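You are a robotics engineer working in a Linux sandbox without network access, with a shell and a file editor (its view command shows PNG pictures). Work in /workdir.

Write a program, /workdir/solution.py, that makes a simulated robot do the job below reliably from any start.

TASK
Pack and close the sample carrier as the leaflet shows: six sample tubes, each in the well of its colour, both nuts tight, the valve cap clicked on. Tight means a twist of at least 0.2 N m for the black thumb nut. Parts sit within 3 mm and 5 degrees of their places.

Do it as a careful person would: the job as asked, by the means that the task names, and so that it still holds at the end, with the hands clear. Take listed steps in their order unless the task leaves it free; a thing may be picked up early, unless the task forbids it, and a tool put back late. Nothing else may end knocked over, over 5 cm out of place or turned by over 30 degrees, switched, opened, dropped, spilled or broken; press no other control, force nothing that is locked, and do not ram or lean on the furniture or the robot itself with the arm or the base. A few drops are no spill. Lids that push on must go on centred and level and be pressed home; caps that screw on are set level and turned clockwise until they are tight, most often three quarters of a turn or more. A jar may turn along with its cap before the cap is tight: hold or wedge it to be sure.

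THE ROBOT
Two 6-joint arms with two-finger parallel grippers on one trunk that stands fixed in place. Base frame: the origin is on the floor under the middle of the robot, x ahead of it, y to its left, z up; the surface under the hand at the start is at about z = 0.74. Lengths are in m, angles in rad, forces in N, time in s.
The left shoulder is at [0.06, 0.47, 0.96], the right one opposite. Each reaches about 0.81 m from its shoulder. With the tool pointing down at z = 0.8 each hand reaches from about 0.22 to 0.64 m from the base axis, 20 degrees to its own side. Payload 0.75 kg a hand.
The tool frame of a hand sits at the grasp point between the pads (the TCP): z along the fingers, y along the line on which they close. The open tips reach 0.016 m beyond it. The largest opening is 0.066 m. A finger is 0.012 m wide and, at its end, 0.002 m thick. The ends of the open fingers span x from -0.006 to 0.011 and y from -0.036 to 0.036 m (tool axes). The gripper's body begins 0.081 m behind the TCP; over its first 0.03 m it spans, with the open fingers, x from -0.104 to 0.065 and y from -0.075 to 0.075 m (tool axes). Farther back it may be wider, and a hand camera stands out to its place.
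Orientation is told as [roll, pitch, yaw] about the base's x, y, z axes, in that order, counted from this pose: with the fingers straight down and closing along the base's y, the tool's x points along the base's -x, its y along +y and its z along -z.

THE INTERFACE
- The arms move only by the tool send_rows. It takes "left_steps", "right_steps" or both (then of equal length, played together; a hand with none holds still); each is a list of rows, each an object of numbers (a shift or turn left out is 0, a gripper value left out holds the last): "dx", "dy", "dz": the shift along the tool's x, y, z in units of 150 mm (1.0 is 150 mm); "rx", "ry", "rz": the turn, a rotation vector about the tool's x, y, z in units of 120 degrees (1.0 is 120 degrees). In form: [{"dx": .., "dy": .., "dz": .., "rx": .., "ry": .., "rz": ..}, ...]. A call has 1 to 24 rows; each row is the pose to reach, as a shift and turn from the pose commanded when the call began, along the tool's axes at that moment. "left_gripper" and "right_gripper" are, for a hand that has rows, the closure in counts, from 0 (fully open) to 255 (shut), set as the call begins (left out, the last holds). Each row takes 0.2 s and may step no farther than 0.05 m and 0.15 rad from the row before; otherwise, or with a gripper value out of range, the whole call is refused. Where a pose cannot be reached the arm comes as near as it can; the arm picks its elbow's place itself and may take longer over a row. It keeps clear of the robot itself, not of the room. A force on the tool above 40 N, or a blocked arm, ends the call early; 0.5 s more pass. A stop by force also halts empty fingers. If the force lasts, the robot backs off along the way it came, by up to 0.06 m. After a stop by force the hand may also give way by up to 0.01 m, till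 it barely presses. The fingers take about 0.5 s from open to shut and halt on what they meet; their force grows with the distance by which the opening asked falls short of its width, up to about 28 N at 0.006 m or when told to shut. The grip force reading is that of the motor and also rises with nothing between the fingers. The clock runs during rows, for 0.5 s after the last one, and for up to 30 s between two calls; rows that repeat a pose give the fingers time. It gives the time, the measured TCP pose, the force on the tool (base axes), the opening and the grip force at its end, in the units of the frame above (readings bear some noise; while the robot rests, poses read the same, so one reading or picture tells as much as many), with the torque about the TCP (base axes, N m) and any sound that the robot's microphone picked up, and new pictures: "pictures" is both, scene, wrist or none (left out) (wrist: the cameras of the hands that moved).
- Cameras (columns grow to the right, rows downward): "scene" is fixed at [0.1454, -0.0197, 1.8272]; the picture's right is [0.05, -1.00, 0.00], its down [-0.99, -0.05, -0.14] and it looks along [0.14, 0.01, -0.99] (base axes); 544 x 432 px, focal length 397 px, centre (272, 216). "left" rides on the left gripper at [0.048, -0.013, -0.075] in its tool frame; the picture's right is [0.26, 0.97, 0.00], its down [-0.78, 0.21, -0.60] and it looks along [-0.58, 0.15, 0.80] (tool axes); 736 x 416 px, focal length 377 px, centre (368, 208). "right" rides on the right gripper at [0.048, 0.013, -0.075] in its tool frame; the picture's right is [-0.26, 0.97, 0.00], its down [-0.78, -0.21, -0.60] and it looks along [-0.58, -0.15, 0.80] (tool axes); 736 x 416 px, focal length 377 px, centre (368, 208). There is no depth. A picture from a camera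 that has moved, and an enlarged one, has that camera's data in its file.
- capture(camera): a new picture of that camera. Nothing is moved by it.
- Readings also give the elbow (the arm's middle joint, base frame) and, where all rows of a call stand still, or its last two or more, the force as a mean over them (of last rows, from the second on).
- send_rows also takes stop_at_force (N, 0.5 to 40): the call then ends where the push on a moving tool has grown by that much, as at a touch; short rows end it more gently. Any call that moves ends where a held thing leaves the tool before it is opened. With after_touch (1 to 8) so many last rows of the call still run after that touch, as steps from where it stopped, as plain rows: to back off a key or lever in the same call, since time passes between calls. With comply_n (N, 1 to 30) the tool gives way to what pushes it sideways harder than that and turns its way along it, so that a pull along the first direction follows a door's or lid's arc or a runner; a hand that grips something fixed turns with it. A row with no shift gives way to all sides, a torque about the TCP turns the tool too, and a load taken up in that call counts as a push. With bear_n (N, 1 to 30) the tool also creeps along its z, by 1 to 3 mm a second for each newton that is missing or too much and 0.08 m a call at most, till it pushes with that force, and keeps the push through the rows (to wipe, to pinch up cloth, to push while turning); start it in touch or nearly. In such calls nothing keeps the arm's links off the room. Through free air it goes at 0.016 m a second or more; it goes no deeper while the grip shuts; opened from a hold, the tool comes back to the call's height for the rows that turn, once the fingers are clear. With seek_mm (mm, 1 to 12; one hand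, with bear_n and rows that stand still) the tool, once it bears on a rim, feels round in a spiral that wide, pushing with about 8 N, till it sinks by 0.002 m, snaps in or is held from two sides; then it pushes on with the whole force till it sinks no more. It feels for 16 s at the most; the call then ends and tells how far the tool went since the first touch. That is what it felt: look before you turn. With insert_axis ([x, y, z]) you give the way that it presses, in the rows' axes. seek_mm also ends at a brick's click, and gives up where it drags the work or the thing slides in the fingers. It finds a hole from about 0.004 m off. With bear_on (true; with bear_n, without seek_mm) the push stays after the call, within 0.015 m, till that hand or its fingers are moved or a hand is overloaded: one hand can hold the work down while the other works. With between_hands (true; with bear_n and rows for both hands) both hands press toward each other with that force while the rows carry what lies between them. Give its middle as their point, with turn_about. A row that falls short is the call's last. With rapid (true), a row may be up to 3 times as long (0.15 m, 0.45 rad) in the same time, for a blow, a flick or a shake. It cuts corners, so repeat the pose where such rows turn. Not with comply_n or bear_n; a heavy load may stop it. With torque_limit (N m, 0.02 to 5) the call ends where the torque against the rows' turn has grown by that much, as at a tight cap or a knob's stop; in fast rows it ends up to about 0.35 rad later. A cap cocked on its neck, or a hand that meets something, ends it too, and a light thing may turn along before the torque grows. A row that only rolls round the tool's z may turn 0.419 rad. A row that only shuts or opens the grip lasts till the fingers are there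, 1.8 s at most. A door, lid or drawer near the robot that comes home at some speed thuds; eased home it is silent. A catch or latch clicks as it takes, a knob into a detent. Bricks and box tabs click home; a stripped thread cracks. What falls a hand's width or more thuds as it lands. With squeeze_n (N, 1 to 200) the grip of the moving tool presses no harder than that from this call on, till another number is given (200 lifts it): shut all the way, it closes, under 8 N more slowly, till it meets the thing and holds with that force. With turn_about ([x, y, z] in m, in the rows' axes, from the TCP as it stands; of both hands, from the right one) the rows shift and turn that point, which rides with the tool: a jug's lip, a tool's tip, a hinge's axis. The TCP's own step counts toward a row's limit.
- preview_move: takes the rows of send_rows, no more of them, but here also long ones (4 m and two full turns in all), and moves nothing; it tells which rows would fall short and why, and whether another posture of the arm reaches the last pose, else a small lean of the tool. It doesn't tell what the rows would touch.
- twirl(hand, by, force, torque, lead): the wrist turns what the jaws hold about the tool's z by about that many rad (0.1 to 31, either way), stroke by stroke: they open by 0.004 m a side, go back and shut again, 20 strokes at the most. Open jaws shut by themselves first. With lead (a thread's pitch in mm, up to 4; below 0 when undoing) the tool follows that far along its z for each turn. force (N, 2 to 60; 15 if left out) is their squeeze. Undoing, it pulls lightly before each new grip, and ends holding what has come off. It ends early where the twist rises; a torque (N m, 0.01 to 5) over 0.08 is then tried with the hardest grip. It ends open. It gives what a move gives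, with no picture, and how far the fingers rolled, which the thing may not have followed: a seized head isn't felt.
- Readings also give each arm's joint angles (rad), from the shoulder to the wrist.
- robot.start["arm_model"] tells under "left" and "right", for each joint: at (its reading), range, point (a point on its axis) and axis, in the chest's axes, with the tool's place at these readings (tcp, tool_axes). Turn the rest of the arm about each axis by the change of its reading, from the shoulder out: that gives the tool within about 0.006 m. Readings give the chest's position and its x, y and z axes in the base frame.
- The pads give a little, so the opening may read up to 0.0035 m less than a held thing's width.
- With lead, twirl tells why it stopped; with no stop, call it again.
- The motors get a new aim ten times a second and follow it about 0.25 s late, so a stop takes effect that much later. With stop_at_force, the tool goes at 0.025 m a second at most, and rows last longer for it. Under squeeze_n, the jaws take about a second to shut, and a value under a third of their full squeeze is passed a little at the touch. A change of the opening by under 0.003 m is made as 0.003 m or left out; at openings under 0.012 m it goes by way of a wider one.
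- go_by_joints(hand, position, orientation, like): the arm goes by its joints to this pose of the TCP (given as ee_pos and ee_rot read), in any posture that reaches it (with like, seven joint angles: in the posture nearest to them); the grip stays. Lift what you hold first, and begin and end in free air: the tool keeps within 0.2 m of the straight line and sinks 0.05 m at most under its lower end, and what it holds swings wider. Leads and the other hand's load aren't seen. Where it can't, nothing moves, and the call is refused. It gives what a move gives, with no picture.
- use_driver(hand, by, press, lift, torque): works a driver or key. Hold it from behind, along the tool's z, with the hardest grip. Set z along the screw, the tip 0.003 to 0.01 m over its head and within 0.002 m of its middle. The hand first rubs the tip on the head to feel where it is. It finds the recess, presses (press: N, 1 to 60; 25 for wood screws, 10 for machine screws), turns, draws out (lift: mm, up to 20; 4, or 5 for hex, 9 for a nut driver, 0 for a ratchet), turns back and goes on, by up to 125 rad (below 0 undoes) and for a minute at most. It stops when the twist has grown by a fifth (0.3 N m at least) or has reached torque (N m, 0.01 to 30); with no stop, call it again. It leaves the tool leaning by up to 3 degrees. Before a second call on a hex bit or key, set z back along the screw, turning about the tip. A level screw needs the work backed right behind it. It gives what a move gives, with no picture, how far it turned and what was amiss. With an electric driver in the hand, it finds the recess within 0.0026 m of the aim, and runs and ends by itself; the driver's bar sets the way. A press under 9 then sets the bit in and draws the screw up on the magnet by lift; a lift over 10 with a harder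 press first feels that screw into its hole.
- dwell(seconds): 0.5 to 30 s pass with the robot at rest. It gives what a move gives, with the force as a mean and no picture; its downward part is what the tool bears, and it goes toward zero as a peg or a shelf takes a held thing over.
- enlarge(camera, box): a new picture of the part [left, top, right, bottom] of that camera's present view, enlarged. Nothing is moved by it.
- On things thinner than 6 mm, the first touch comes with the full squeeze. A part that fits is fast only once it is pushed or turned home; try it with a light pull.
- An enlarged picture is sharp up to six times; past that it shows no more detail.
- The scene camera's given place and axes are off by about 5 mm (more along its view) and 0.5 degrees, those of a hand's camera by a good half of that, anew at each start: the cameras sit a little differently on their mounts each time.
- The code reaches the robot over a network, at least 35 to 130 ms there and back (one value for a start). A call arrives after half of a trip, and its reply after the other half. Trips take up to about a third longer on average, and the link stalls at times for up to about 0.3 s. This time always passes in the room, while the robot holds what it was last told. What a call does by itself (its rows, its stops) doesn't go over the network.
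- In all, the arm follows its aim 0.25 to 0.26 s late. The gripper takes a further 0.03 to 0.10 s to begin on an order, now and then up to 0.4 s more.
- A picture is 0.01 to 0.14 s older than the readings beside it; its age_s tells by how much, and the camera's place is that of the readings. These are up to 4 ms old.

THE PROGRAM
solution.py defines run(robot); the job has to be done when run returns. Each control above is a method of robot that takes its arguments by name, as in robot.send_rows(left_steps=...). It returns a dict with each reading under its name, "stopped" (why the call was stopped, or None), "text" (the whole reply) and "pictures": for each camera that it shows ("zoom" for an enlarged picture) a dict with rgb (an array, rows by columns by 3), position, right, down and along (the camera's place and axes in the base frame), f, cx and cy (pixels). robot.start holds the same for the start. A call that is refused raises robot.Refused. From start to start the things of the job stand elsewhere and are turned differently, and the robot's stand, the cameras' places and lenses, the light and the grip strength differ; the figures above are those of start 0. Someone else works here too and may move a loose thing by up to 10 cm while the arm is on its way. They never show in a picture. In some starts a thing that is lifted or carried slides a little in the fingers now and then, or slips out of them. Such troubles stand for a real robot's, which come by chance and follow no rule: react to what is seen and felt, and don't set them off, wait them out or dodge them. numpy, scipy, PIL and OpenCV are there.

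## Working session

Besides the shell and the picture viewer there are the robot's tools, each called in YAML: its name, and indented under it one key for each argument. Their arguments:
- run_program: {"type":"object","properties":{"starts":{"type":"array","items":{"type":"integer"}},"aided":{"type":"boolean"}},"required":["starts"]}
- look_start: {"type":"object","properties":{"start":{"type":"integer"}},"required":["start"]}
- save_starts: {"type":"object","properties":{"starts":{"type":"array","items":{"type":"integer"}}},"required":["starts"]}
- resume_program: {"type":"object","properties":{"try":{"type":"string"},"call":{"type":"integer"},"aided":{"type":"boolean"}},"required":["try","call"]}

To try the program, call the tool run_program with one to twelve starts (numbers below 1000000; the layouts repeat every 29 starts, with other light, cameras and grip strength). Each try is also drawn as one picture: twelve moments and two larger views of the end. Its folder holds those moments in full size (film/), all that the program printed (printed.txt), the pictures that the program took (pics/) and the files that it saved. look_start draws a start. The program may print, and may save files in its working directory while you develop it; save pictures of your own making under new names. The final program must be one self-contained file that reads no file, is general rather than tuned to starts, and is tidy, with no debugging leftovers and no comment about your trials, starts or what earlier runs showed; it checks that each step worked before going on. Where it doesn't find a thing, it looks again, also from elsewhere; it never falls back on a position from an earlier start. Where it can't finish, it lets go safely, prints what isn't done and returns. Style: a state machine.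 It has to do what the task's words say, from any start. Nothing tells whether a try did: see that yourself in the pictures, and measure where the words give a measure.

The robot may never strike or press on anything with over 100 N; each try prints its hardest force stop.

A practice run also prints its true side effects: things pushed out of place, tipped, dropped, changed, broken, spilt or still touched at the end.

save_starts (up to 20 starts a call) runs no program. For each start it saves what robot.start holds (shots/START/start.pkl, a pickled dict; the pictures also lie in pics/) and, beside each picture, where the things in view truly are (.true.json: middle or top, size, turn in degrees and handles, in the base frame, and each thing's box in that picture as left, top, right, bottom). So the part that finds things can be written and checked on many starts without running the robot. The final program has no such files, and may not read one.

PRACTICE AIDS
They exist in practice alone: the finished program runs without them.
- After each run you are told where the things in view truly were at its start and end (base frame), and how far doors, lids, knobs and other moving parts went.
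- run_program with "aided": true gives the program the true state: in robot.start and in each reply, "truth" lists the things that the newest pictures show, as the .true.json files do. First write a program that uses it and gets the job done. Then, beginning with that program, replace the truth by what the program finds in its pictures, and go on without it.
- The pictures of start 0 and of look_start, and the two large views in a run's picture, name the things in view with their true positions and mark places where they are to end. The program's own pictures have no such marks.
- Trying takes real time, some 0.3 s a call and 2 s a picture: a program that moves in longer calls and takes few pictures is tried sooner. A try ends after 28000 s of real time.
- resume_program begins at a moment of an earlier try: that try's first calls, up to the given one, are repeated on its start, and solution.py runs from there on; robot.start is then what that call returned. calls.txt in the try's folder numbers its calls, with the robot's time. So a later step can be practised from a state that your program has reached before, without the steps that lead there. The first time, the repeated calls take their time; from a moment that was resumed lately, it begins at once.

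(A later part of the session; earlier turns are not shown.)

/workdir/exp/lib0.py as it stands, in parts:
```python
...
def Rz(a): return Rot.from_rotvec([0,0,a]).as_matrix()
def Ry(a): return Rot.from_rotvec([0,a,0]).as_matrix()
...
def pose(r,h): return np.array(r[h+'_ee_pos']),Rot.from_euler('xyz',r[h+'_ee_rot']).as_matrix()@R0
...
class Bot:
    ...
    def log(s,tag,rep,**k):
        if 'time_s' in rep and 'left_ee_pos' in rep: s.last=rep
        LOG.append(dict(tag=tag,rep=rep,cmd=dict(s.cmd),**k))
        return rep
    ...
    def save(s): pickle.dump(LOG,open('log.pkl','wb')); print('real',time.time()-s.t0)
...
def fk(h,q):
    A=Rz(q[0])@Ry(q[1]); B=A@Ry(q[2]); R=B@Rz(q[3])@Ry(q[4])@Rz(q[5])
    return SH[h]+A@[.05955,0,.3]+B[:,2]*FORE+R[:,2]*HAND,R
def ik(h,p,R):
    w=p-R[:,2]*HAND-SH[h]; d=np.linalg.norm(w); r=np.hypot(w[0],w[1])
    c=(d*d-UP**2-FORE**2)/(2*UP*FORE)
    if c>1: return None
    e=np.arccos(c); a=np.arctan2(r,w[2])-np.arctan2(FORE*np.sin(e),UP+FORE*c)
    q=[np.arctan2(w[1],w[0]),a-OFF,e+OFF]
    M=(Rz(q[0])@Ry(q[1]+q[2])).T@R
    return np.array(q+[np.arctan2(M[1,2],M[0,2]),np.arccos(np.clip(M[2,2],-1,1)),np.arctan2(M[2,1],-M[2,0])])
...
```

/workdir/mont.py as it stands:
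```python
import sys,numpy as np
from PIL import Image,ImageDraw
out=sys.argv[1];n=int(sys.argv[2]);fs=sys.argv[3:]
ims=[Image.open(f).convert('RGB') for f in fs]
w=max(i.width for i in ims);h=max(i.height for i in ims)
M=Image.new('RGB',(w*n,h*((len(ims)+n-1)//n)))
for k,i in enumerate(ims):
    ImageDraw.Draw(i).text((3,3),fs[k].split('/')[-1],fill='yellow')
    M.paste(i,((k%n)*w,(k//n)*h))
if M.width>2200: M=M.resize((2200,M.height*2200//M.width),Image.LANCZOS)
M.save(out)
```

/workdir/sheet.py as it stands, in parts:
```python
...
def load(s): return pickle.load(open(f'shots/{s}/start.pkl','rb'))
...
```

```bash
cd /workdir; ls runs; d=$(ls -d runs/* | tail -1); cat $d/printed.txt; python3 mont.py v/a.png 6 $(ls $d/pics/*.png | tail -n +4)
```

```text
002_start1
004_start2
005_start2
006_start0
006_start1
006_start8
left [-0.668  0.663  1.003 -0.14   1.564  0.708] [-0.     0.009  0.018  0.007 -0.    -0.005] [-0.0008 -0.0012  0.0019  0.0008 -0.0026 -0.0002]
left [-0.667  0.163  1.95  -0.241  0.671  0.788] [-0.003  0.029 -0.002 -0.     0.008 -0.003] [ 0.0001 -0.001   0.0004  0.0013 -0.0006 -0.0001]
left [-0.781  0.512  1.381  0.069  1.115  1.092] [ 0.004  0.008  0.017 -0.003  0.002 -0.005] [ 0.0006  0.0004  0.0002 -0.001  -0.0005 -0.0005]
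left [-1.066  0.798  0.946  0.33   1.412 -1.7  ] [ 0.005  0.008  0.017 -0.009  0.002  0.009] [ 0.0005 -0.0007  0.0023  0.0007 -0.0016 -0.0012]
left [-1.116 -0.087  1.956  0.233  0.953 -0.778] [ 0.008  0.022 -0.001 -0.004  0.007  0.001] [-0.0012 -0.0002 -0.0003 -0.0005 -0.0009 -0.0006]
left [-0.98   0.322  1.867  0.39   0.582 -0.879] [-0.004  0.008  0.014 -0.008  0.011  0.008] [ 0.0002 -0.0006  0.0008  0.0021  0.0006 -0.0036]
left [-1.047  0.604  0.883  0.103  1.616 -1.258] [ 0.005  0.007  0.025  0.002 -0.009  0.008] [-0.0008  0.     -0.0007  0.0008  0.0013 -0.    ]
left [-0.307  0.53   1.196 -0.42   1.513  1.616] [-0.005  0.032  0.005  0.008 -0.003 -0.005] [ 0.0002 -0.0013  0.0002 -0.0004 -0.0012 -0.0001]
left [-1.193  0.384  1.658  0.548  0.915 -1.712] [ 0.006  0.03   0.004 -0.012  0.     0.012] [-0.0003 -0.0004 -0.0012  0.002  -0.0005 -0.0017]
left [-1.223 -0.147  2.198  0.488  0.695 -1.214] [ 0.007  0.021 -0.002 -0.008  0.007  0.003] [-0.0002 -0.      0.0001  0.0001 -0.0009  0.0001]
left [-0.738  0.79   0.904 -0.185  1.535 -0.413] [-0.002  0.006  0.025  0.003 -0.006 -0.006] [-0.0006  0.     -0.0013  0.0006  0.0004 -0.0024]
left [-0.656  0.868  0.824 -0.36   1.552 -0.85 ] [-0.002  0.01   0.021  0.006 -0.002  0.009] [ 0.0004 -0.0024  0.0021  0.0004 -0.0019 -0.0001]
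left [-0.763  0.815  0.88  -0.054  1.562  0.413] [ 0.006  0.042 -0.004 -0.002  0.005 -0.003] [-0.001   0.0003 -0.0002 -0.0009 -0.001  -0.0013]
left [-0.476  0.391  1.327 -0.234  1.354  1.544] [-0.006  0.033 -0.002  0.011  0.002 -0.01 ] [ 0.0002 -0.0005  0.0005 -0.0017  0.0012  0.0016]
left [-0.781  0.336  1.387 -0.158  1.314 -0.406] [ 0.004  0.029  0.004 -0.004 -0.     0.006] [ 0.0003 -0.0012  0.0023  0.0008 -0.0018 -0.0009]
left [-0.828  0.767  0.953 -0.061  1.437 -0.949] [ 0.004  0.006  0.023 -0.    -0.002  0.008] [ 0.0003  0.0005 -0.0006 -0.0001 -0.0012 -0.0002]
left [-0.726  0.53   1.191 -0.084  1.438  0.46 ] [-0.007  0.035 -0.001  0.005  0.    -0.008] [ 0.0013 -0.0001  0.0014 -0.0017 -0.0013 -0.0004]
left [-0.871  0.194  1.991  0.061  0.505 -0.349] [ 0.005  0.029 -0.007 -0.005  0.013  0.01 ] [ 0.0009  0.0006  0.0017 -0.0006 -0.0007  0.0001]
left [-0.928  0.671  1.152  0.201  1.35  -0.015] [ 0.005  0.008  0.021  0.    -0.004 -0.002] [-0.0006 -0.0011  0.0019 -0.0003 -0.0021 -0.0009]
left [-0.848  0.489  1.162  0.126  1.508  0.598] [-0.002  0.035  0.011  0.001 -0.004 -0.01 ] [-0.0009 -0.0007  0.001   0.0005 -0.0016  0.    ]
left [-1.254  0.665  0.943  0.4    1.503 -1.861] [ 0.004  0.012  0.013 -0.007  0.003  0.014] [ 0.      0.0008 -0.0019  0.0017  0.0022 -0.0015]
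left [-0.963  0.075  2.144  0.317  0.432 -0.682] [-0.006  0.024 -0.001  0.001  0.004  0.   ] [ 0.0017  0.0007  0.0009 -0.0027 -0.0009 -0.0003]
left [-0.727  0.579  1.375 -0.062  1.029  1.365] [-0.006  0.006  0.018  0.008  0.001 -0.011] [ 0.0005  0.0006  0.0008 -0.0024 -0.0016  0.0007]
left [-1.033 -0.051  2.03   0.262  0.83  -0.415] [ 0.003  0.021  0.002 -0.     0.003  0.001] [-0.0011 -0.0014  0.002   0.0002 -0.003  -0.0023]
left [-0.579 -0.094  2.183 -0.328  0.634  1.018] [-0.006  0.021 -0.003  0.005  0.008 -0.002] [-0.0015  0.0005  0.0005  0.0023 -0.0019 -0.003 ]
left [-0.748  0.249  1.367  0.081  1.418  0.983] [ 0.004  0.008  0.017 -0.002  0.001  0.001] [ 0.0003  0.0001  0.0009 -0.0021 -0.0008 -0.0003]
right [ 0.9    0.491  1.23   0.009  1.165 -0.666] [-0.001  0.006  0.02   0.001  0.006  0.006] [-0.0004  0.0018 -0.0029  0.0025  0.0007 -0.    ]
right [0.899 0.477 1.456 0.225 0.823 0.031] [-0.     0.026  0.001 -0.002  0.006 -0.014] [-0.0005 -0.0001  0.0008  0.0007 -0.0005  0.0004]
right [ 0.824  0.715  1.099  0.222  1.061 -0.851] [ 0.003  0.008  0.022 -0.    -0.     0.003] [-0.     -0.001  -0.0013 -0.0011  0.0005  0.0008]
right [ 0.974  0.364  1.529  0.004  0.874 -0.048] [-0.005  0.034 -0.     0.005  0.002 -0.011] [-0.0004  0.0007  0.0004 -0.0003  0.0004  0.0002]
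right [ 1.043  0.837  0.958 -0.145  1.039  0.77 ] [-0.005  0.008  0.021  0.004 -0.001 -0.009] [ 0.0011  0.0006 -0.0006 -0.0013  0.0001  0.0015]
right [ 0.897  0.609  1.21   0.176  1.032 -0.02 ] [ 0.004  0.037  0.001 -0.01   0.005  0.01 ] [ 0.0002  0.      0.0009  0.0005 -0.0027 -0.    ]
right [0.913 0.7   1.226 0.179 0.83  0.099] [-0.007  0.012 -0.001 -0.003  0.011 -0.006] [ 0.0008 -0.001   0.001  -0.0005 -0.0016  0.001 ]
right [ 1.078  0.91   0.516 -0.1    1.6    0.522] [-0.003  0.01   0.02   0.004 -0.003 -0.007] [ 0.0003 -0.0005  0.0001  0.0004 -0.0018  0.001 ]
right [ 1.157  0.893  0.63  -0.279  1.534  0.361] [-0.     0.042 -0.007  0.01   0.007  0.002] [ 0.0004 -0.0002  0.0009  0.0012 -0.0006 -0.0002]
right [ 1.002  0.795  0.936 -0.01   1.138  0.617] [-0.     0.041  0.001 -0.002  0.007 -0.008] [-0.0014  0.0002 -0.      0.0002 -0.0006 -0.0001]
right [0.979 0.769 0.74  0.006 1.51  0.038] [ 0.005  0.041  0.014 -0.003  0.001  0.013] [ 0.0007 -0.0012  0.0017  0.0004 -0.0022  0.0013]
right [ 1.212  0.275  1.492 -0.21   1.032  0.833] [-0.006  0.032 -0.     0.004  0.003 -0.009] [ 0.0001  0.      0.0014 -0.0005 -0.0011  0.0005]
right [0.983 0.487 1.195 0.028 1.222 0.128] [ 0.001  0.005  0.021 -0.002  0.     0.005] [ 0.001   0.0003  0.0011  0.0013 -0.0015  0.0006]
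right [0.96  0.872 0.65  0.073 1.472 0.345] [ 0.003  0.006  0.024 -0.    -0.004 -0.012] [ 0.0007 -0.0017  0.0047  0.0005 -0.0037  0.0013]
real 143.87947940826416
```

```bash
cd /workdir; python3 mont.py v/a.png 4 $(for s in 0 1 8; do ls runs/006_start$s/pics/*.png | tail -n +4 | head -4; done)
```

```text
(no output)
```

View /workdir/v/a.png

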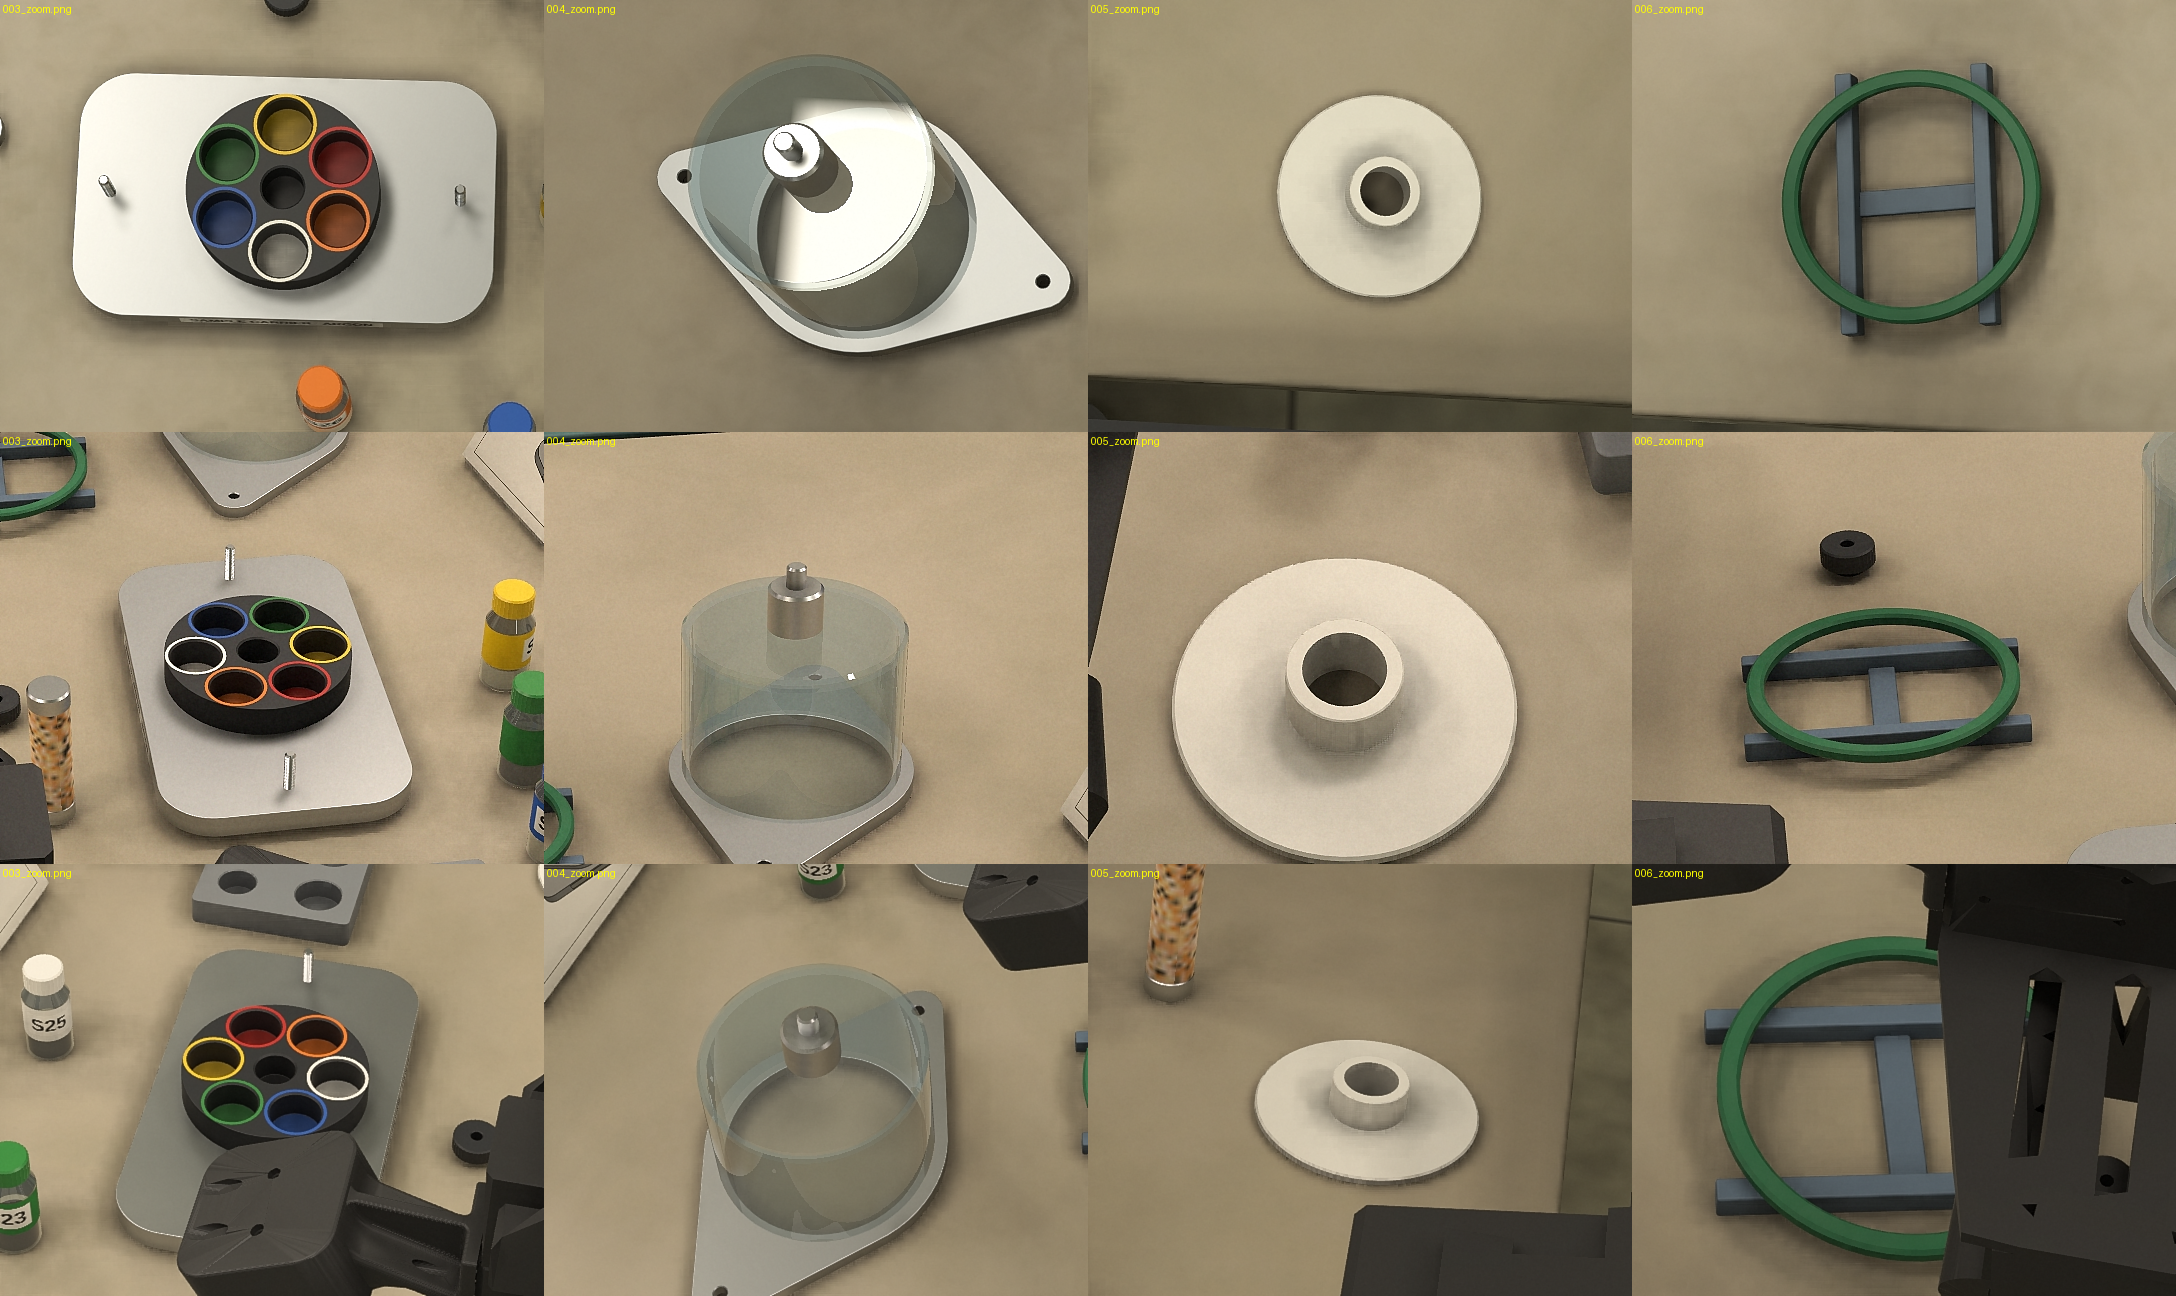

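```bash
cd /workdir; cat > exp/vis0.py <<'E'
import sys; sys.path.insert(0,'/workdir/exp')
from lib0 import *
import cv2
from scipy.optimize import least_squares
from PIL import Image
class View:
    def __init__(s,pic):
        s.rgb=pic['rgb'].astype(np.float32); R=np.stack([pic['right'],pic['down'],pic['along']],1)
        s.R=Rot.from_matrix(R).as_matrix(); s.p=np.array(pic['position'],float); s.f=pic['f']; s.c=np.array([pic['cx'],pic['cy']])-.5
        s.h,s.w=s.rgb.shape[:2]
    def cam(s,P): return (P-s.p)@s.R
    def px(s,C): return s.c+s.f*C[...,:2]/C[...,2:]
    def proj(s,P): return s.px(s.cam(np.asarray(P)))
    def ray(s,uv): uv=np.asarray(uv,float); return np.concatenate([(uv-s.c)/s.f,np.ones(uv.shape[:-1]+(1,))],-1)@s.R.T
    def at(s,uv,z): d=s.ray(uv); return s.p+d*((z-s.p[2])/d[...,2:])
def circ(c,r,n=48):
    a=np.arange(n)*2*np.pi/n; e=np.stack([np.cos(a),np.sin(a),0*a],1); return np.array(c)+r*e,np.stack([-np.sin(a),np.cos(a),0*a],1)
def samp(img,uv): return cv2.remap(img,uv[...,0].astype(np.float32),uv[...,1].astype(np.float32),cv2.INTER_LINEAR,borderMode=cv2.BORDER_REPLICATE)
def draw(v,sets,scale=1):
    im=cv2.resize(v.rgb.astype(np.uint8),None,fx=scale,fy=scale,interpolation=cv2.INTER_CUBIC)
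    for uv,c in sets:
        for u in uv:
            if np.isfinite(u).all() and abs(u).max()<5000: cv2.circle(im,(int(round(((u[0]+.5)*scale-.5)*16)),int(round(((u[1]+.5)*scale-.5)*16))),14,c,-1,cv2.LINE_AA,4)
    return im
RW=.034;RR=.0156;ZB=.772
def rings(rw=RW,rr=RR):
    o=[circ([rw*np.cos(np.radians(30+60*k)),rw*np.sin(np.radians(30+60*k)),0],rr) for k in range(6)]
    return np.vstack([a for a,b in o]),np.vstack([b for a,b in o])
def fit_base(v,B,yaw,rr=RR):
    P,T=rings(rr=rr); Rb=Rz(yaw); t=v.cam(B); R=v.R.T@Rb
    val=v.rgb.max(2); w=.0019*v.f/t[2]
    rid=cv2.GaussianBlur(val,(0,0),max(.6,w/3))-cv2.GaussianBlur(val,(0,0),w*1.2); rid=cv2.GaussianBlur(np.clip(rid,0,40),(0,0),w*.7)
    best=(-1,)
    for da in np.radians([-4,-2,0,2,4]):
      for sc in [.94,.97,1,1.03,1.06]:
        Rc=R@Rz(da); uv=v.px(P@Rc.T+t*sc); lo=np.floor(uv.min(0)).astype(int); K=np.zeros((np.ceil(uv.max(0)).astype(int)-lo+2)[::-1],np.float32)
        ij=np.round(uv-lo).astype(int); K[ij[:,1],ij[:,0]]=1
        m=int(v.f*.16); pad=cv2.warpAffine(rid,np.float32([[1,0,m-lo[0]],[0,1,m-lo[1]]]),(K.shape[1]+2*m,K.shape[0]+2*m))
        S=cv2.matchTemplate(pad,K,cv2.TM_CCORR)/K.sum(); _,mx,_,loc=cv2.minMaxLoc(S)
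        if mx>best[0]: best=(mx,Rc,t*sc,np.array(loc)-m)
    _,R,t,sh=best
    a=t/np.linalg.norm(t); b=np.append((v.px(t)+sh-v.c)/v.f,1); b/=np.linalg.norm(b); Q=Rot.from_rotvec(np.cross(a,b)).as_matrix(); R=Q@R; t=Q@t
    g=cv2.GaussianBlur(val,(0,0),.7)
    for L in [2.5,1.5,1,.7,.5]:
        C=P@R.T+t; uv=v.px(C); d=v.px(C+T@R.T*1e-4)-uv; d/=np.linalg.norm(d,axis=1)[:,None]; n=np.stack([d[:,1],-d[:,0]],1)
        N=np.cross(T,[0,0,1]); hw=np.abs(((v.px(C+N@R.T*.00095)-uv)*n).sum(1))[:,None]
        s=np.linspace(-L*w,L*w,41)[None]
        pr=lambda o:samp(g,uv[:,None]+n[:,None]*(s+o)[...,None])
        e=np.minimum(pr(hw-1)-pr(hw+1),100)+np.minimum(pr(-hw+1)-pr(-hw-1),100)+0*pr(0)
        e=np.sqrt(np.maximum(pr(hw-1)-pr(hw+1),0)*np.maximum(pr(-hw+1)-pr(-hw-1),0))
        k=np.clip(e.argmax(1),1,39); i=np.arange(len(k)); y0,y1,y2=e[i,k-1],e[i,k],e[i,k+1]
        off=s[0,k]+np.clip((y0-y2)/(2*(y0-2*y1+y2)-1e-6),-1,1)*(s[0,1]-s[0,0])
        good=(y1>12)&(uv>3).all(1)&(uv<[v.w-4,v.h-4]).all(1); tg=uv+n*off[:,None]
        if good.sum()<20: return None
        def res(x): return ((v.px(P[good]@(Rot.from_rotvec(x[:3]).as_matrix()@R).T+t+x[3:]*.1)-tg[good])*n[good]).sum(1)
        r=least_squares(res,np.zeros(6),loss='cauchy',f_scale=max(.3,L*w/6)); R=Rot.from_rotvec(r.x[:3]).as_matrix()@R; t=t+r.x[3:]*.1
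    inl=abs(r.fun)<1
    sign=np.sign(((v.px(C+N@R.T*.001)-uv)*n).sum(1))[good]
    return R,t,inl.sum(),r.fun[inl].std(),-(r.fun*sign/hw[good,0]*.95)[inl].mean(),v.px(P@R.T+t)
E
cat > exp/a2.py <<'E'
from vis0 import *
out={}
for s in [0,1,8]:
    L=pickle.load(open(f'/workdir/runs/006_start{s}/log.pkl','rb'))
    t=[t for t in L[0]['rep']['truth'] if t['name']=='carrier base'][0]; B=np.array(t['centre'][:2]+[ZB]); yaw=np.radians(t['yaw']); out[s]=[];ims=[]
    for k,e in enumerate(L):
        if e['tag'] in('view','carrier base'):
            v=View(e['rep']['pictures']['zoom']); r=fit_base(v,B,yaw)
            if r is None: print('none'); continue
            R,tt,n,sd,dr,uv=r
            Rc=Rz(yaw)@R.T; pc=B-Rc@tt
            print(s,e['cam'],n,round(sd,2),round(dr,2),np.round((pc-v.p)*1000,1),np.round(np.degrees(Rot.from_matrix(Rc@v.R.T).as_rotvec()),2),round(tt[2],2)) if s==0 else 0
            out[s].append(dict(cam=e['cam'],R=R,t=tt,n=n,sd=sd,vp=v.p,vR=v.R,at={a:b for a,b in e['at'].items() if a!='pictures'},cmd=e['cmd'],B=B,yaw=yaw))
            ims.append(cv2.resize(draw(v,[(uv,(255,0,255))]),(368,208)))
    ims+=[ims[0]*0]*(42-len(ims))
    if s==0: Image.fromarray(np.vstack([np.hstack(ims[i*6:i*6+6]) for i in range(7)])).save('/workdir/v/a.png')
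pickle.dump(out,open('/workdir/exp/pnp.pkl','wb'))
E
cd exp; time python3 a2.py
```

```text
0 scene 272 0.18 -0.02 [ -0.1  12.2 -40.1] [-0.06  0.13 -0.43] 1.05
0 left 279 0.15 0.0 [  0.3  -7.6 -10.5] [-0.5  -1.54 -1.42] 0.24
0 left 288 0.17 -0.01 [ 4.8 -8.3 -6.3] [-0.07 -1.79 -1.49] 0.25
0 left 278 0.16 0.0 [ 0.  -8.3 -8. ] [-0.54 -1.4  -1.82] 0.2
0 left 271 0.19 -0.03 [ 0.6  3.2 -5.9] [-0.71 -0.8  -2.07] 0.21
0 left 277 0.19 -0.03 [ 7.9 -3.6 -8.6] [-0.69 -1.11 -1.89] 0.36
0 left 280 0.23 -0.03 [ 4.4 -3.3 -4.9] [-0.63 -0.93 -2.17] 0.21
0 left 265 0.19 -0.02 [  3.4   2.2 -10.3] [-0.82 -1.06 -1.7 ] 0.31
0 left 288 0.17 -0.01 [ -1.1 -12.1  -8.3] [ 0.09 -1.8  -1.03] 0.32
0 left 272 0.19 -0.05 [ 3.3  1.1 -5.3] [-0.64 -0.52 -2.3 ] 0.25
0 left 277 0.2 -0.05 [ 7.3 -3.6 -6.9] [-0.63 -0.77 -2.17] 0.35
0 left 262 0.19 -0.01 [  1.2  -2.3 -10.3] [-0.53 -1.54 -1.41] 0.19
0 left 269 0.2 -0.01 [ -0.9  -1.  -10.6] [-0.4  -1.77 -1.21] 0.18
0 left 266 0.15 -0.0 [ 0.7 -5.5 -9.4] [-0.65 -1.42 -1.57] 0.17
0 left 288 0.15 0.0 [ -0.5 -10.8  -8.8] [-0.07 -1.74 -1.33] 0.3
0 left 279 0.19 -0.01 [  4.   -3.4 -11.3] [-0.49 -1.56 -1.4 ] 0.28
0 left 259 0.16 -0.01 [ 0.9  0.4 -9.1] [-0.63 -1.37 -1.6 ] 0.19
0 left 256 0.19 -0.01 [-2.5  1.8 -8.1] [-0.75 -1.37 -1.43] 0.16
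0 left 274 0.17 -0.01 [  2.1  -6.4 -10.2] [-0.52 -1.48 -1.55] 0.24
0 left 283 0.2 -0.02 [ 5.5 -4.8 -5.7] [-0.49 -1.47 -1.83] 0.23
0 left 264 0.19 -0.01 [ 2.8 -3.9 -8.6] [-0.69 -1.02 -1.97] 0.19
0 left 273 0.16 -0.0 [  1.9  -6.6 -11. ] [-0.63 -1.29 -1.79] 0.27
0 left 269 0.19 -0.04 [ 2.2  4.5 -7.3] [-0.72 -0.65 -2.08] 0.32
0 left 283 0.21 -0.03 [ 6.1 -4.8 -5.1] [-0.59 -1.13 -2.05] 0.26
0 left 273 0.15 0.0 [-1.  -8.4 -6.5] [-0.46 -1.51 -1.7 ] 0.17
0 left 280 0.2 -0.03 [ 7.1 -5.6 -7.5] [-0.63 -1.09 -2.02] 0.32
0 left 288 0.19 -0.02 [ 6.2 -9.1 -6.8] [ 0.13 -1.87 -1.31] 0.31
0 right 271 0.18 -0.02 [-0.9  8.2 -9.9] [ 0.08 -0.18 -1.57] 0.29
0 right 271 0.18 -0.03 [ 1.6  8.  -7.6] [ 0.19 -0.1  -1.47] 0.24
0 right 278 0.2 -0.02 [-2.1  7.4 -7.3] [-0.21 -0.03 -1.66] 0.21
0 right 273 0.19 -0.04 [ 1.9  9.  -8.7] [ 0.27 -0.14 -1.31] 0.28
0 right 270 0.19 -0.03 [ 3.7  5.3 -7.1] [ 0.62 -0.46 -1.4 ] 0.17
0 right 272 0.17 -0.02 [ 1.1  7.8 -7.9] [ 0.11 -0.22 -1.65] 0.23
0 right 272 0.18 -0.03 [ 1.3  6.7 -6.9] [ 0.26 -0.07 -1.48] 0.19
0 right 271 0.16 -0.02 [ 3.1  6.  -7.9] [ 0.44 -0.39 -1.45] 0.2
0 right 271 0.2 -0.04 [  6.1   8.3 -10.2] [ 0.75 -0.31 -1.29] 0.35
0 right 265 0.18 -0.02 [  2.3   8.2 -10.7] [ 0.25 -0.31 -1.62] 0.3
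0 right 272 0.19 -0.04 [ 2.8  8.2 -8.5] [ 0.59 -0.15 -1.24] 0.27
0 right 271 0.17 -0.01 [ -1.   10.  -11.8] [-0.13 -0.3  -1.87] 0.35
0 right 271 0.18 -0.03 [ 4.4  5.8 -7.9] [ 0.71 -0.41 -1.27] 0.23
0 right 274 0.2 -0.03 [ 0.4  7.1 -7.3] [ 0.3  -0.18 -1.42] 0.2
real	0m28.440s
user	0m30.027s
sys	0m0.843s
```

View /workdir/v/a.png

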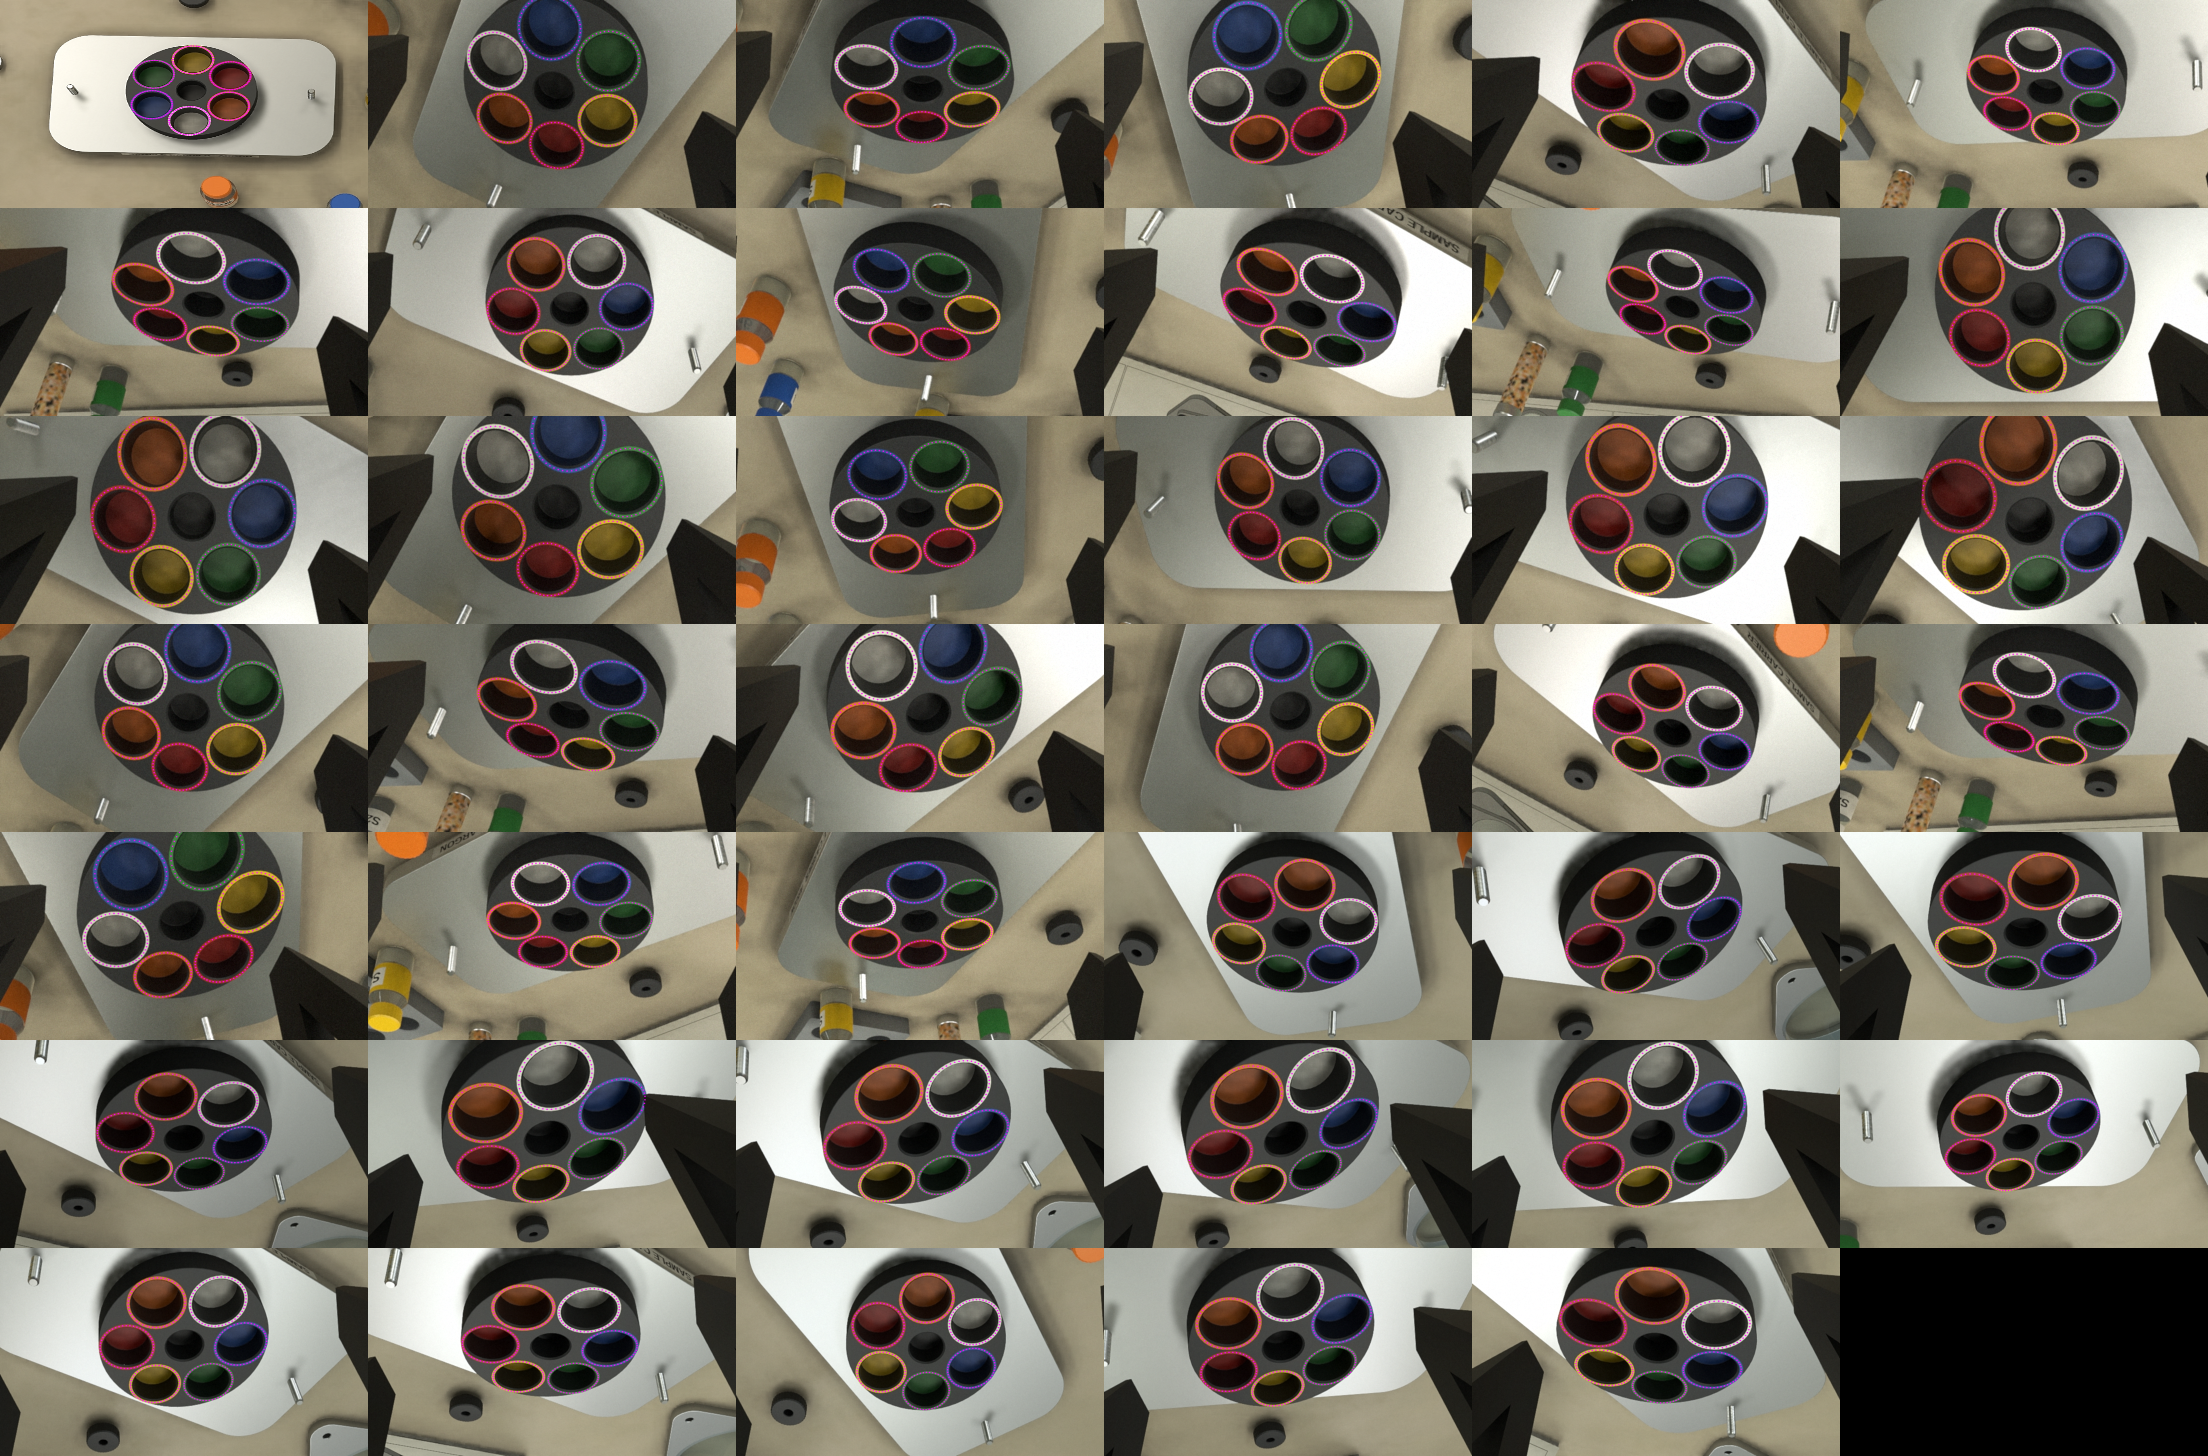

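```bash
cd /workdir/exp; cat > a3.py <<'E'
from vis0 import *
np.set_printoptions(precision=2,suppress=True,linewidth=200)
D=pickle.load(open('pnp.pkl','rb'))
def grav(q):
    A=Rz(q[0])@Ry(q[1]); B=A@Ry(q[2]); C=B@Rz(q[3]); R=C@Ry(q[4])@Rz(q[5])
    e=A@[.05955,0,.3]; w=e+B[:,2]*FORE
    pts=[(e*.7,.8,1),(e+B[:,2]*.14,.55,2),(w,.15,2),(w+R[:,2]*.09+R[:,0]*-.015,.75,5)]
    ax=[(np.zeros(3),[0,0,1]),(np.zeros(3),A[:,1]),(e,A[:,1]),(w,B[:,2]),(w,C[:,1]),(w,R[:,2])]
    return np.array([sum(np.cross(p-o,[0,0,-9.81*m])@a for p,m,l in pts if l>=j) for j,(o,a) in enumerate(ax)])
if __name__=='__main__':
  for s in D:
   for h in ['left','right']:
    O=[o for o in D[s] if o['cam']==h and o['n']>150]
    for o in O:
        p,R=pose(o['at'],h); o['q']=ik(h,p,R); o['g']=grav(o['q']); o['mp']=R.T@(o['vp']-p); o['mR']=R.T@o['vR']
        o['e']=o['q']-ik(h,*o['cmd'][h])
    G=np.array([o['g'] for o in O]);E=np.array([o['e'] for o in O])
    k=np.array([0,.0,0,0,0,0]); dirs=E*0
    for j in range(6):
        c=np.polyfit(G[:,j],E[:,j],1) if j in(1,2,4) else [0,0]; dirs[:,j]=-np.sign(E[:,j]-np.polyval(c,G[:,j]))
    mp=np.mean([o['mp'] for o in O],0); mR=Rot.from_matrix([o['mR'] for o in O]).mean().as_matrix()
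    if s==0: print(h,mp*1000,np.std([o['mp'] for o in O],0)*1000,mR.T.round(4).tolist(),G.mean(0),G.std(0))
    for mode in range(4):
        def res(x,full=False):
            r=[]
            for o,d in zip(O,dirs):
                q=o['q']+x[:6]+(mode>0)*x[6:12]*o['g']+(mode==2)*x[12:18]*d+(mode==3)*x[12:18]*np.tanh(o['g']/.03)
                p,R=fk(h,q); Rc=R@mR@Rot.from_rotvec(x[18:21]).as_matrix(); pc=p+R@(mp+x[21:24])
                Bp=pc+Rc@o['t']*(1+x[28]); BR=Rc@o['R']
                r.append(np.r_[(Bp-o['B']-x[24:27])*1000,np.degrees(Rot.from_matrix(BR@Rz(o['yaw']+x[27]).T).as_rotvec())*5])
            r=np.array(r)
            if full: return r
            return np.r_[r.ravel(),x[:6]/.05*.3,x[6:12]/.02*.3,x[12:18]/.02*.3,x[18:21]/.006*.3,x[21:24]/.003*.3,x[24:26]/.0005*.3,x[26]/.003*.3,x[27]/.005*.3]
        x=least_squares(res,np.zeros(29),x_scale=.01).x; r=res(x,True); r[:,3:]/=5
        print(s,h,mode,'rms',r.std(0),'off',np.degrees(x[:6]),'cmp',np.degrees(x[6:12]) if mode else '','bl',np.degrees(x[12:18]) if mode>1 else '','cam',np.degrees(x[18:21]),x[21:24]*1000,'B',x[24:27]*1000,round(x[28],4))
E
python3 a3.py
```

```text
left [ 48.48 -12.82 -74.25] [0.15 0.25 0.19] [[0.256, 0.9667, 0.0001], [-0.776, 0.2055, -0.5963], [-0.5765, 0.1526, 0.8028]] [ 0.    6.63  3.29 -0.02  0.1  -0.  ] [0.   1.58 0.13 0.18 0.13 0.01]
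0 left 0 rms [0.19 0.21 0.16 0.05 0.05 0.04] off [-0.54 -0.02  0.09  0.5  -1.46  0.91] cmp  bl  cam [-0.01  0.04  0.04] [-3.08  0.64  2.26] B [ 2.14 -2.09  0.56] 0.0271
0 left 1 rms [0.17 0.21 0.18 0.05 0.05 0.04] off [-0.54 -0.17  0.27  0.5  -1.49  0.94] cmp [-0.    0.01 -0.01  0.21 -0.01  0.33] bl  cam [-0.04  0.02  0.04] [-3.09  0.72  2.82] B [ 1.79 -1.75  0.2 ] 0.0264
0 left 2 rms [0.17 0.2  0.17 0.05 0.05 0.03] off [-0.54 -0.17  0.33  0.5  -1.5   0.93] cmp [-0.    0.01 -0.03  0.22  0.01  0.12] bl [ 0.   -0.01 -0.01  0.01  0.01  0.02] cam [-0.04  0.02  0.03] [-3.09  0.71  2.89] B [ 1.75 -1.7   0.14] 0.0263
0 left 3 rms [0.17 0.21 0.18 0.05 0.05 0.04] off [-0.54 -0.14  0.24  0.5  -1.49  0.94] cmp [ 0.    0.01 -0.02  0.16 -0.03  0.01] bl [-0.   -0.02  0.04  0.01  0.01  0.02] cam [-0.04  0.02  0.04] [-3.09  0.72  2.83] B [ 1.8  -1.76  0.21] 0.0264
right [ 48.38  12.6  -74.23] [0.22 0.13 0.23] [[-0.256, 0.9667, -0.0007], [-0.7757, -0.2059, -0.5965], [-0.5768, -0.1522, 0.8026]] [0.   8.16 3.59 0.   0.27 0.01] [0.   0.64 0.04 0.11 0.05 0.01]
0 right 0 rms [0.14 0.18 0.17 0.04 0.03 0.04] off [ 0.18 -0.15  0.54 -0.62 -0.75  1.32] cmp  bl  cam [0.05 0.19 0.15] [-1.08  0.74  1.72] B [-0.19 -0.53  0.47] 0.0288
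0 right 1 rms [0.14 0.19 0.17 0.04 0.04 0.04] off [ 0.18  0.1   0.48 -0.62 -0.73  1.35] cmp [ 0.   -0.02 -0.    0.03 -0.1   0.84] bl  cam [0.03 0.19 0.15] [-1.15  0.74  1.98] B [-0.07 -0.35 -0.05] 0.0278
0 right 2 rms [0.14 0.18 0.18 0.04 0.04 0.03] off [ 0.19  0.17  0.28 -0.64 -0.76  1.37] cmp [ 0.   -0.02  0.06 -0.05 -0.27  0.33] bl [-0.01  0.    0.    0.01  0.    0.03] cam [0.05 0.19 0.15] [-1.06  0.73  1.91] B [-0.09 -0.37 -0.46] 0.0275
0 right 3 rms [0.14 0.2  0.17 0.04 0.04 0.03] off [ 0.18  0.08  0.38 -0.62 -0.62  1.34] cmp [-0.   -0.02  0.   -0.2  -0.07  0.03] bl [-0.    0.01  0.06  0.03 -0.1   0.07] cam [0.03 0.19 0.15] [-1.12  0.74  1.96] B [-0.08 -0.36  0.05] 0.0279
1 left 0 rms [0.41 0.38 0.44 0.07 0.08 0.05] off [ 1.21  0.11 -0.22 -1.31  3.31  3.26] cmp  bl  cam [0.12 0.07 0.18] [-0.83 -4.31 -3.77] B [-4.23  3.58  1.47] 0.0336
1 left 1 rms [0.46 0.36 0.34 0.07 0.07 0.05] off [ 1.21  0.49 -0.08 -1.31  3.27  3.22] cmp [-0.   -0.03 -0.06  0.19 -0.21  0.62] bl  cam [0.08 0.07 0.18] [-1.09 -4.32 -2.56] B [-3.94  3.29 -0.02] 0.0314
1 left 2 rms [0.42 0.34 0.34 0.07 0.07 0.05] off [ 1.21  0.57 -0.   -1.32  3.25  3.23] cmp [ 0.   -0.04 -0.1   0.31 -0.25  0.32] bl [-0.02  0.    0.01  0.03  0.02  0.01] cam [0.06 0.08 0.18] [-1.09 -4.34 -2.67] B [-3.82  3.17 -0.26] 0.0314
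1 left 3 rms [0.45 0.37 0.34 0.07 0.07 0.05] off [ 1.21  0.42 -0.11 -1.31  3.28  3.23] cmp [ 0.   -0.03 -0.05  0.16 -0.11  0.07] bl [-0.    0.07 -0.02  0.   -0.02  0.03] cam [0.08 0.07 0.18] [-1.08 -4.33 -2.58] B [-3.95  3.3  -0.01] 0.0315
1 right 0 rms [0.15 0.11 0.21 0.05 0.04 0.05] off [ 0.02  0.1   0.03 -0.41  0.39  3.5 ] cmp  bl  cam [ 0.26 -0.17 -0.08] [ 0.37  1.19 -6.35] B [-0.32 -0.51 -0.21] 0.0271
1 right 1 rms [0.16 0.13 0.19 0.05 0.04 0.05] off [ 0.02  0.48  0.13 -0.42  0.37  3.53] cmp [ 0.   -0.03 -0.06  0.2   0.1   0.47] bl  cam [ 0.2  -0.15 -0.06] [ 0.28  1.15 -5.38] B [-0.09 -0.17 -1.62] 0.0255
1 right 2 rms [0.12 0.12 0.16 0.05 0.03 0.04] off [ 0.03  0.44 -0.46 -0.45  0.4   3.55] cmp [ 0.   -0.02  0.12  0.14 -0.32 -0.12] bl [0.   0.01 0.03 0.02 0.   0.04] cam [ 0.24 -0.15 -0.06] [ 0.33  1.16 -5.31] B [-0.05 -0.11 -2.13] 0.0259
1 right 3 rms [0.16 0.13 0.19 0.05 0.04 0.04] off [ 0.02  0.41  0.09 -0.42  0.33  3.52] cmp [-0.   -0.03 -0.05  0.09  0.12  0.05] bl [-0.    0.07  0.01  0.02  0.05  0.04] cam [ 0.2  -0.15 -0.06] [ 0.3   1.15 -5.39] B [-0.1  -0.18 -1.57] 0.0256
8 left 0 rms [0.23 0.2  0.27 0.06 0.05 0.04] off [ 0.42 -0.01 -0.11 -0.81  0.62 -1.1 ] cmp  bl  cam [-0.01 -0.18 -0.17] [ 2.75  0.46 -1.66] B [-0.56  0.52  1.08] 0.03
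8 left 1 rms [0.24 0.19 0.26 0.06 0.04 0.04] off [ 0.42 -0.04 -0.14 -0.81  0.59 -1.09] cmp [-0.    0.    0.03  0.17  0.08 -0.19] bl  cam [-0.04 -0.19 -0.18] [ 2.74  0.5  -1.11] B [-0.67  0.64  0.47] 0.0296
8 left 2 rms [0.23 0.18 0.25 0.06 0.04 0.04] off [ 0.42  0.01 -0.18 -0.81  0.57 -1.08] cmp [-0.   -0.    0.04  0.17  0.06 -0.23] bl [-0.01 -0.01  0.   -0.    0.01  0.  ] cam [-0.05 -0.19 -0.18] [ 2.75  0.49 -1.19] B [-0.64  0.6   0.37] 0.0295
8 left 3 rms [0.23 0.2  0.26 0.06 0.04 0.04] off [ 0.42 -0.04 -0.15 -0.81  0.59 -1.08] cmp [-0.    0.    0.04  0.16  0.15  0.02] bl [ 0.   -0.01 -0.02  0.   -0.02 -0.01] cam [-0.04 -0.19 -0.18] [ 2.75  0.5  -1.11] B [-0.69  0.65  0.45] 0.0297
8 right 0 rms [0.22 0.24 0.25 0.05 0.04 0.03] off [-0.08  0.11 -0.01 -1.24  1.72 -1.67] cmp  bl  cam [ 0.07 -0.1  -0.09] [-0.13 -1.55  2.18] B [-2.01 -2.44 -0.63] 0.03
8 right 1 rms [0.24 0.25 0.12 0.05 0.05 0.03] off [-0.11  0.74 -0.24 -1.22  1.66 -1.69] cmp [ 0.   -0.04 -0.01 -0.2   0.18 -0.13] bl  cam [ 0.08 -0.12 -0.1 ] [-0.36 -1.44  2.57] B [-1.51 -1.74 -1.65] 0.0274
8 right 2 rms [0.2  0.26 0.1  0.05 0.05 0.03] off [-0.12  0.78  0.04 -1.2   1.67 -1.71] cmp [-0.   -0.05 -0.1  -0.25  0.19 -0.37] bl [ 0.01  0.01 -0.   -0.   -0.    0.02] cam [ 0.08 -0.14 -0.11] [-0.47 -1.38  2.68] B [-1.47 -1.69 -1.54] 0.0269
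8 right 3 rms [0.24 0.24 0.12 0.05 0.05 0.03] off [-0.11  0.65 -0.21 -1.22  1.43 -1.69] cmp [ 0.   -0.04 -0.01 -0.32  0.17 -0.05] bl [-0.    0.1  -0.03  0.02  0.23 -0.  ] cam [ 0.07 -0.12 -0.1 ] [-0.37 -1.43  2.6 ] B [-1.51 -1.73 -1.69] 0.0273
```

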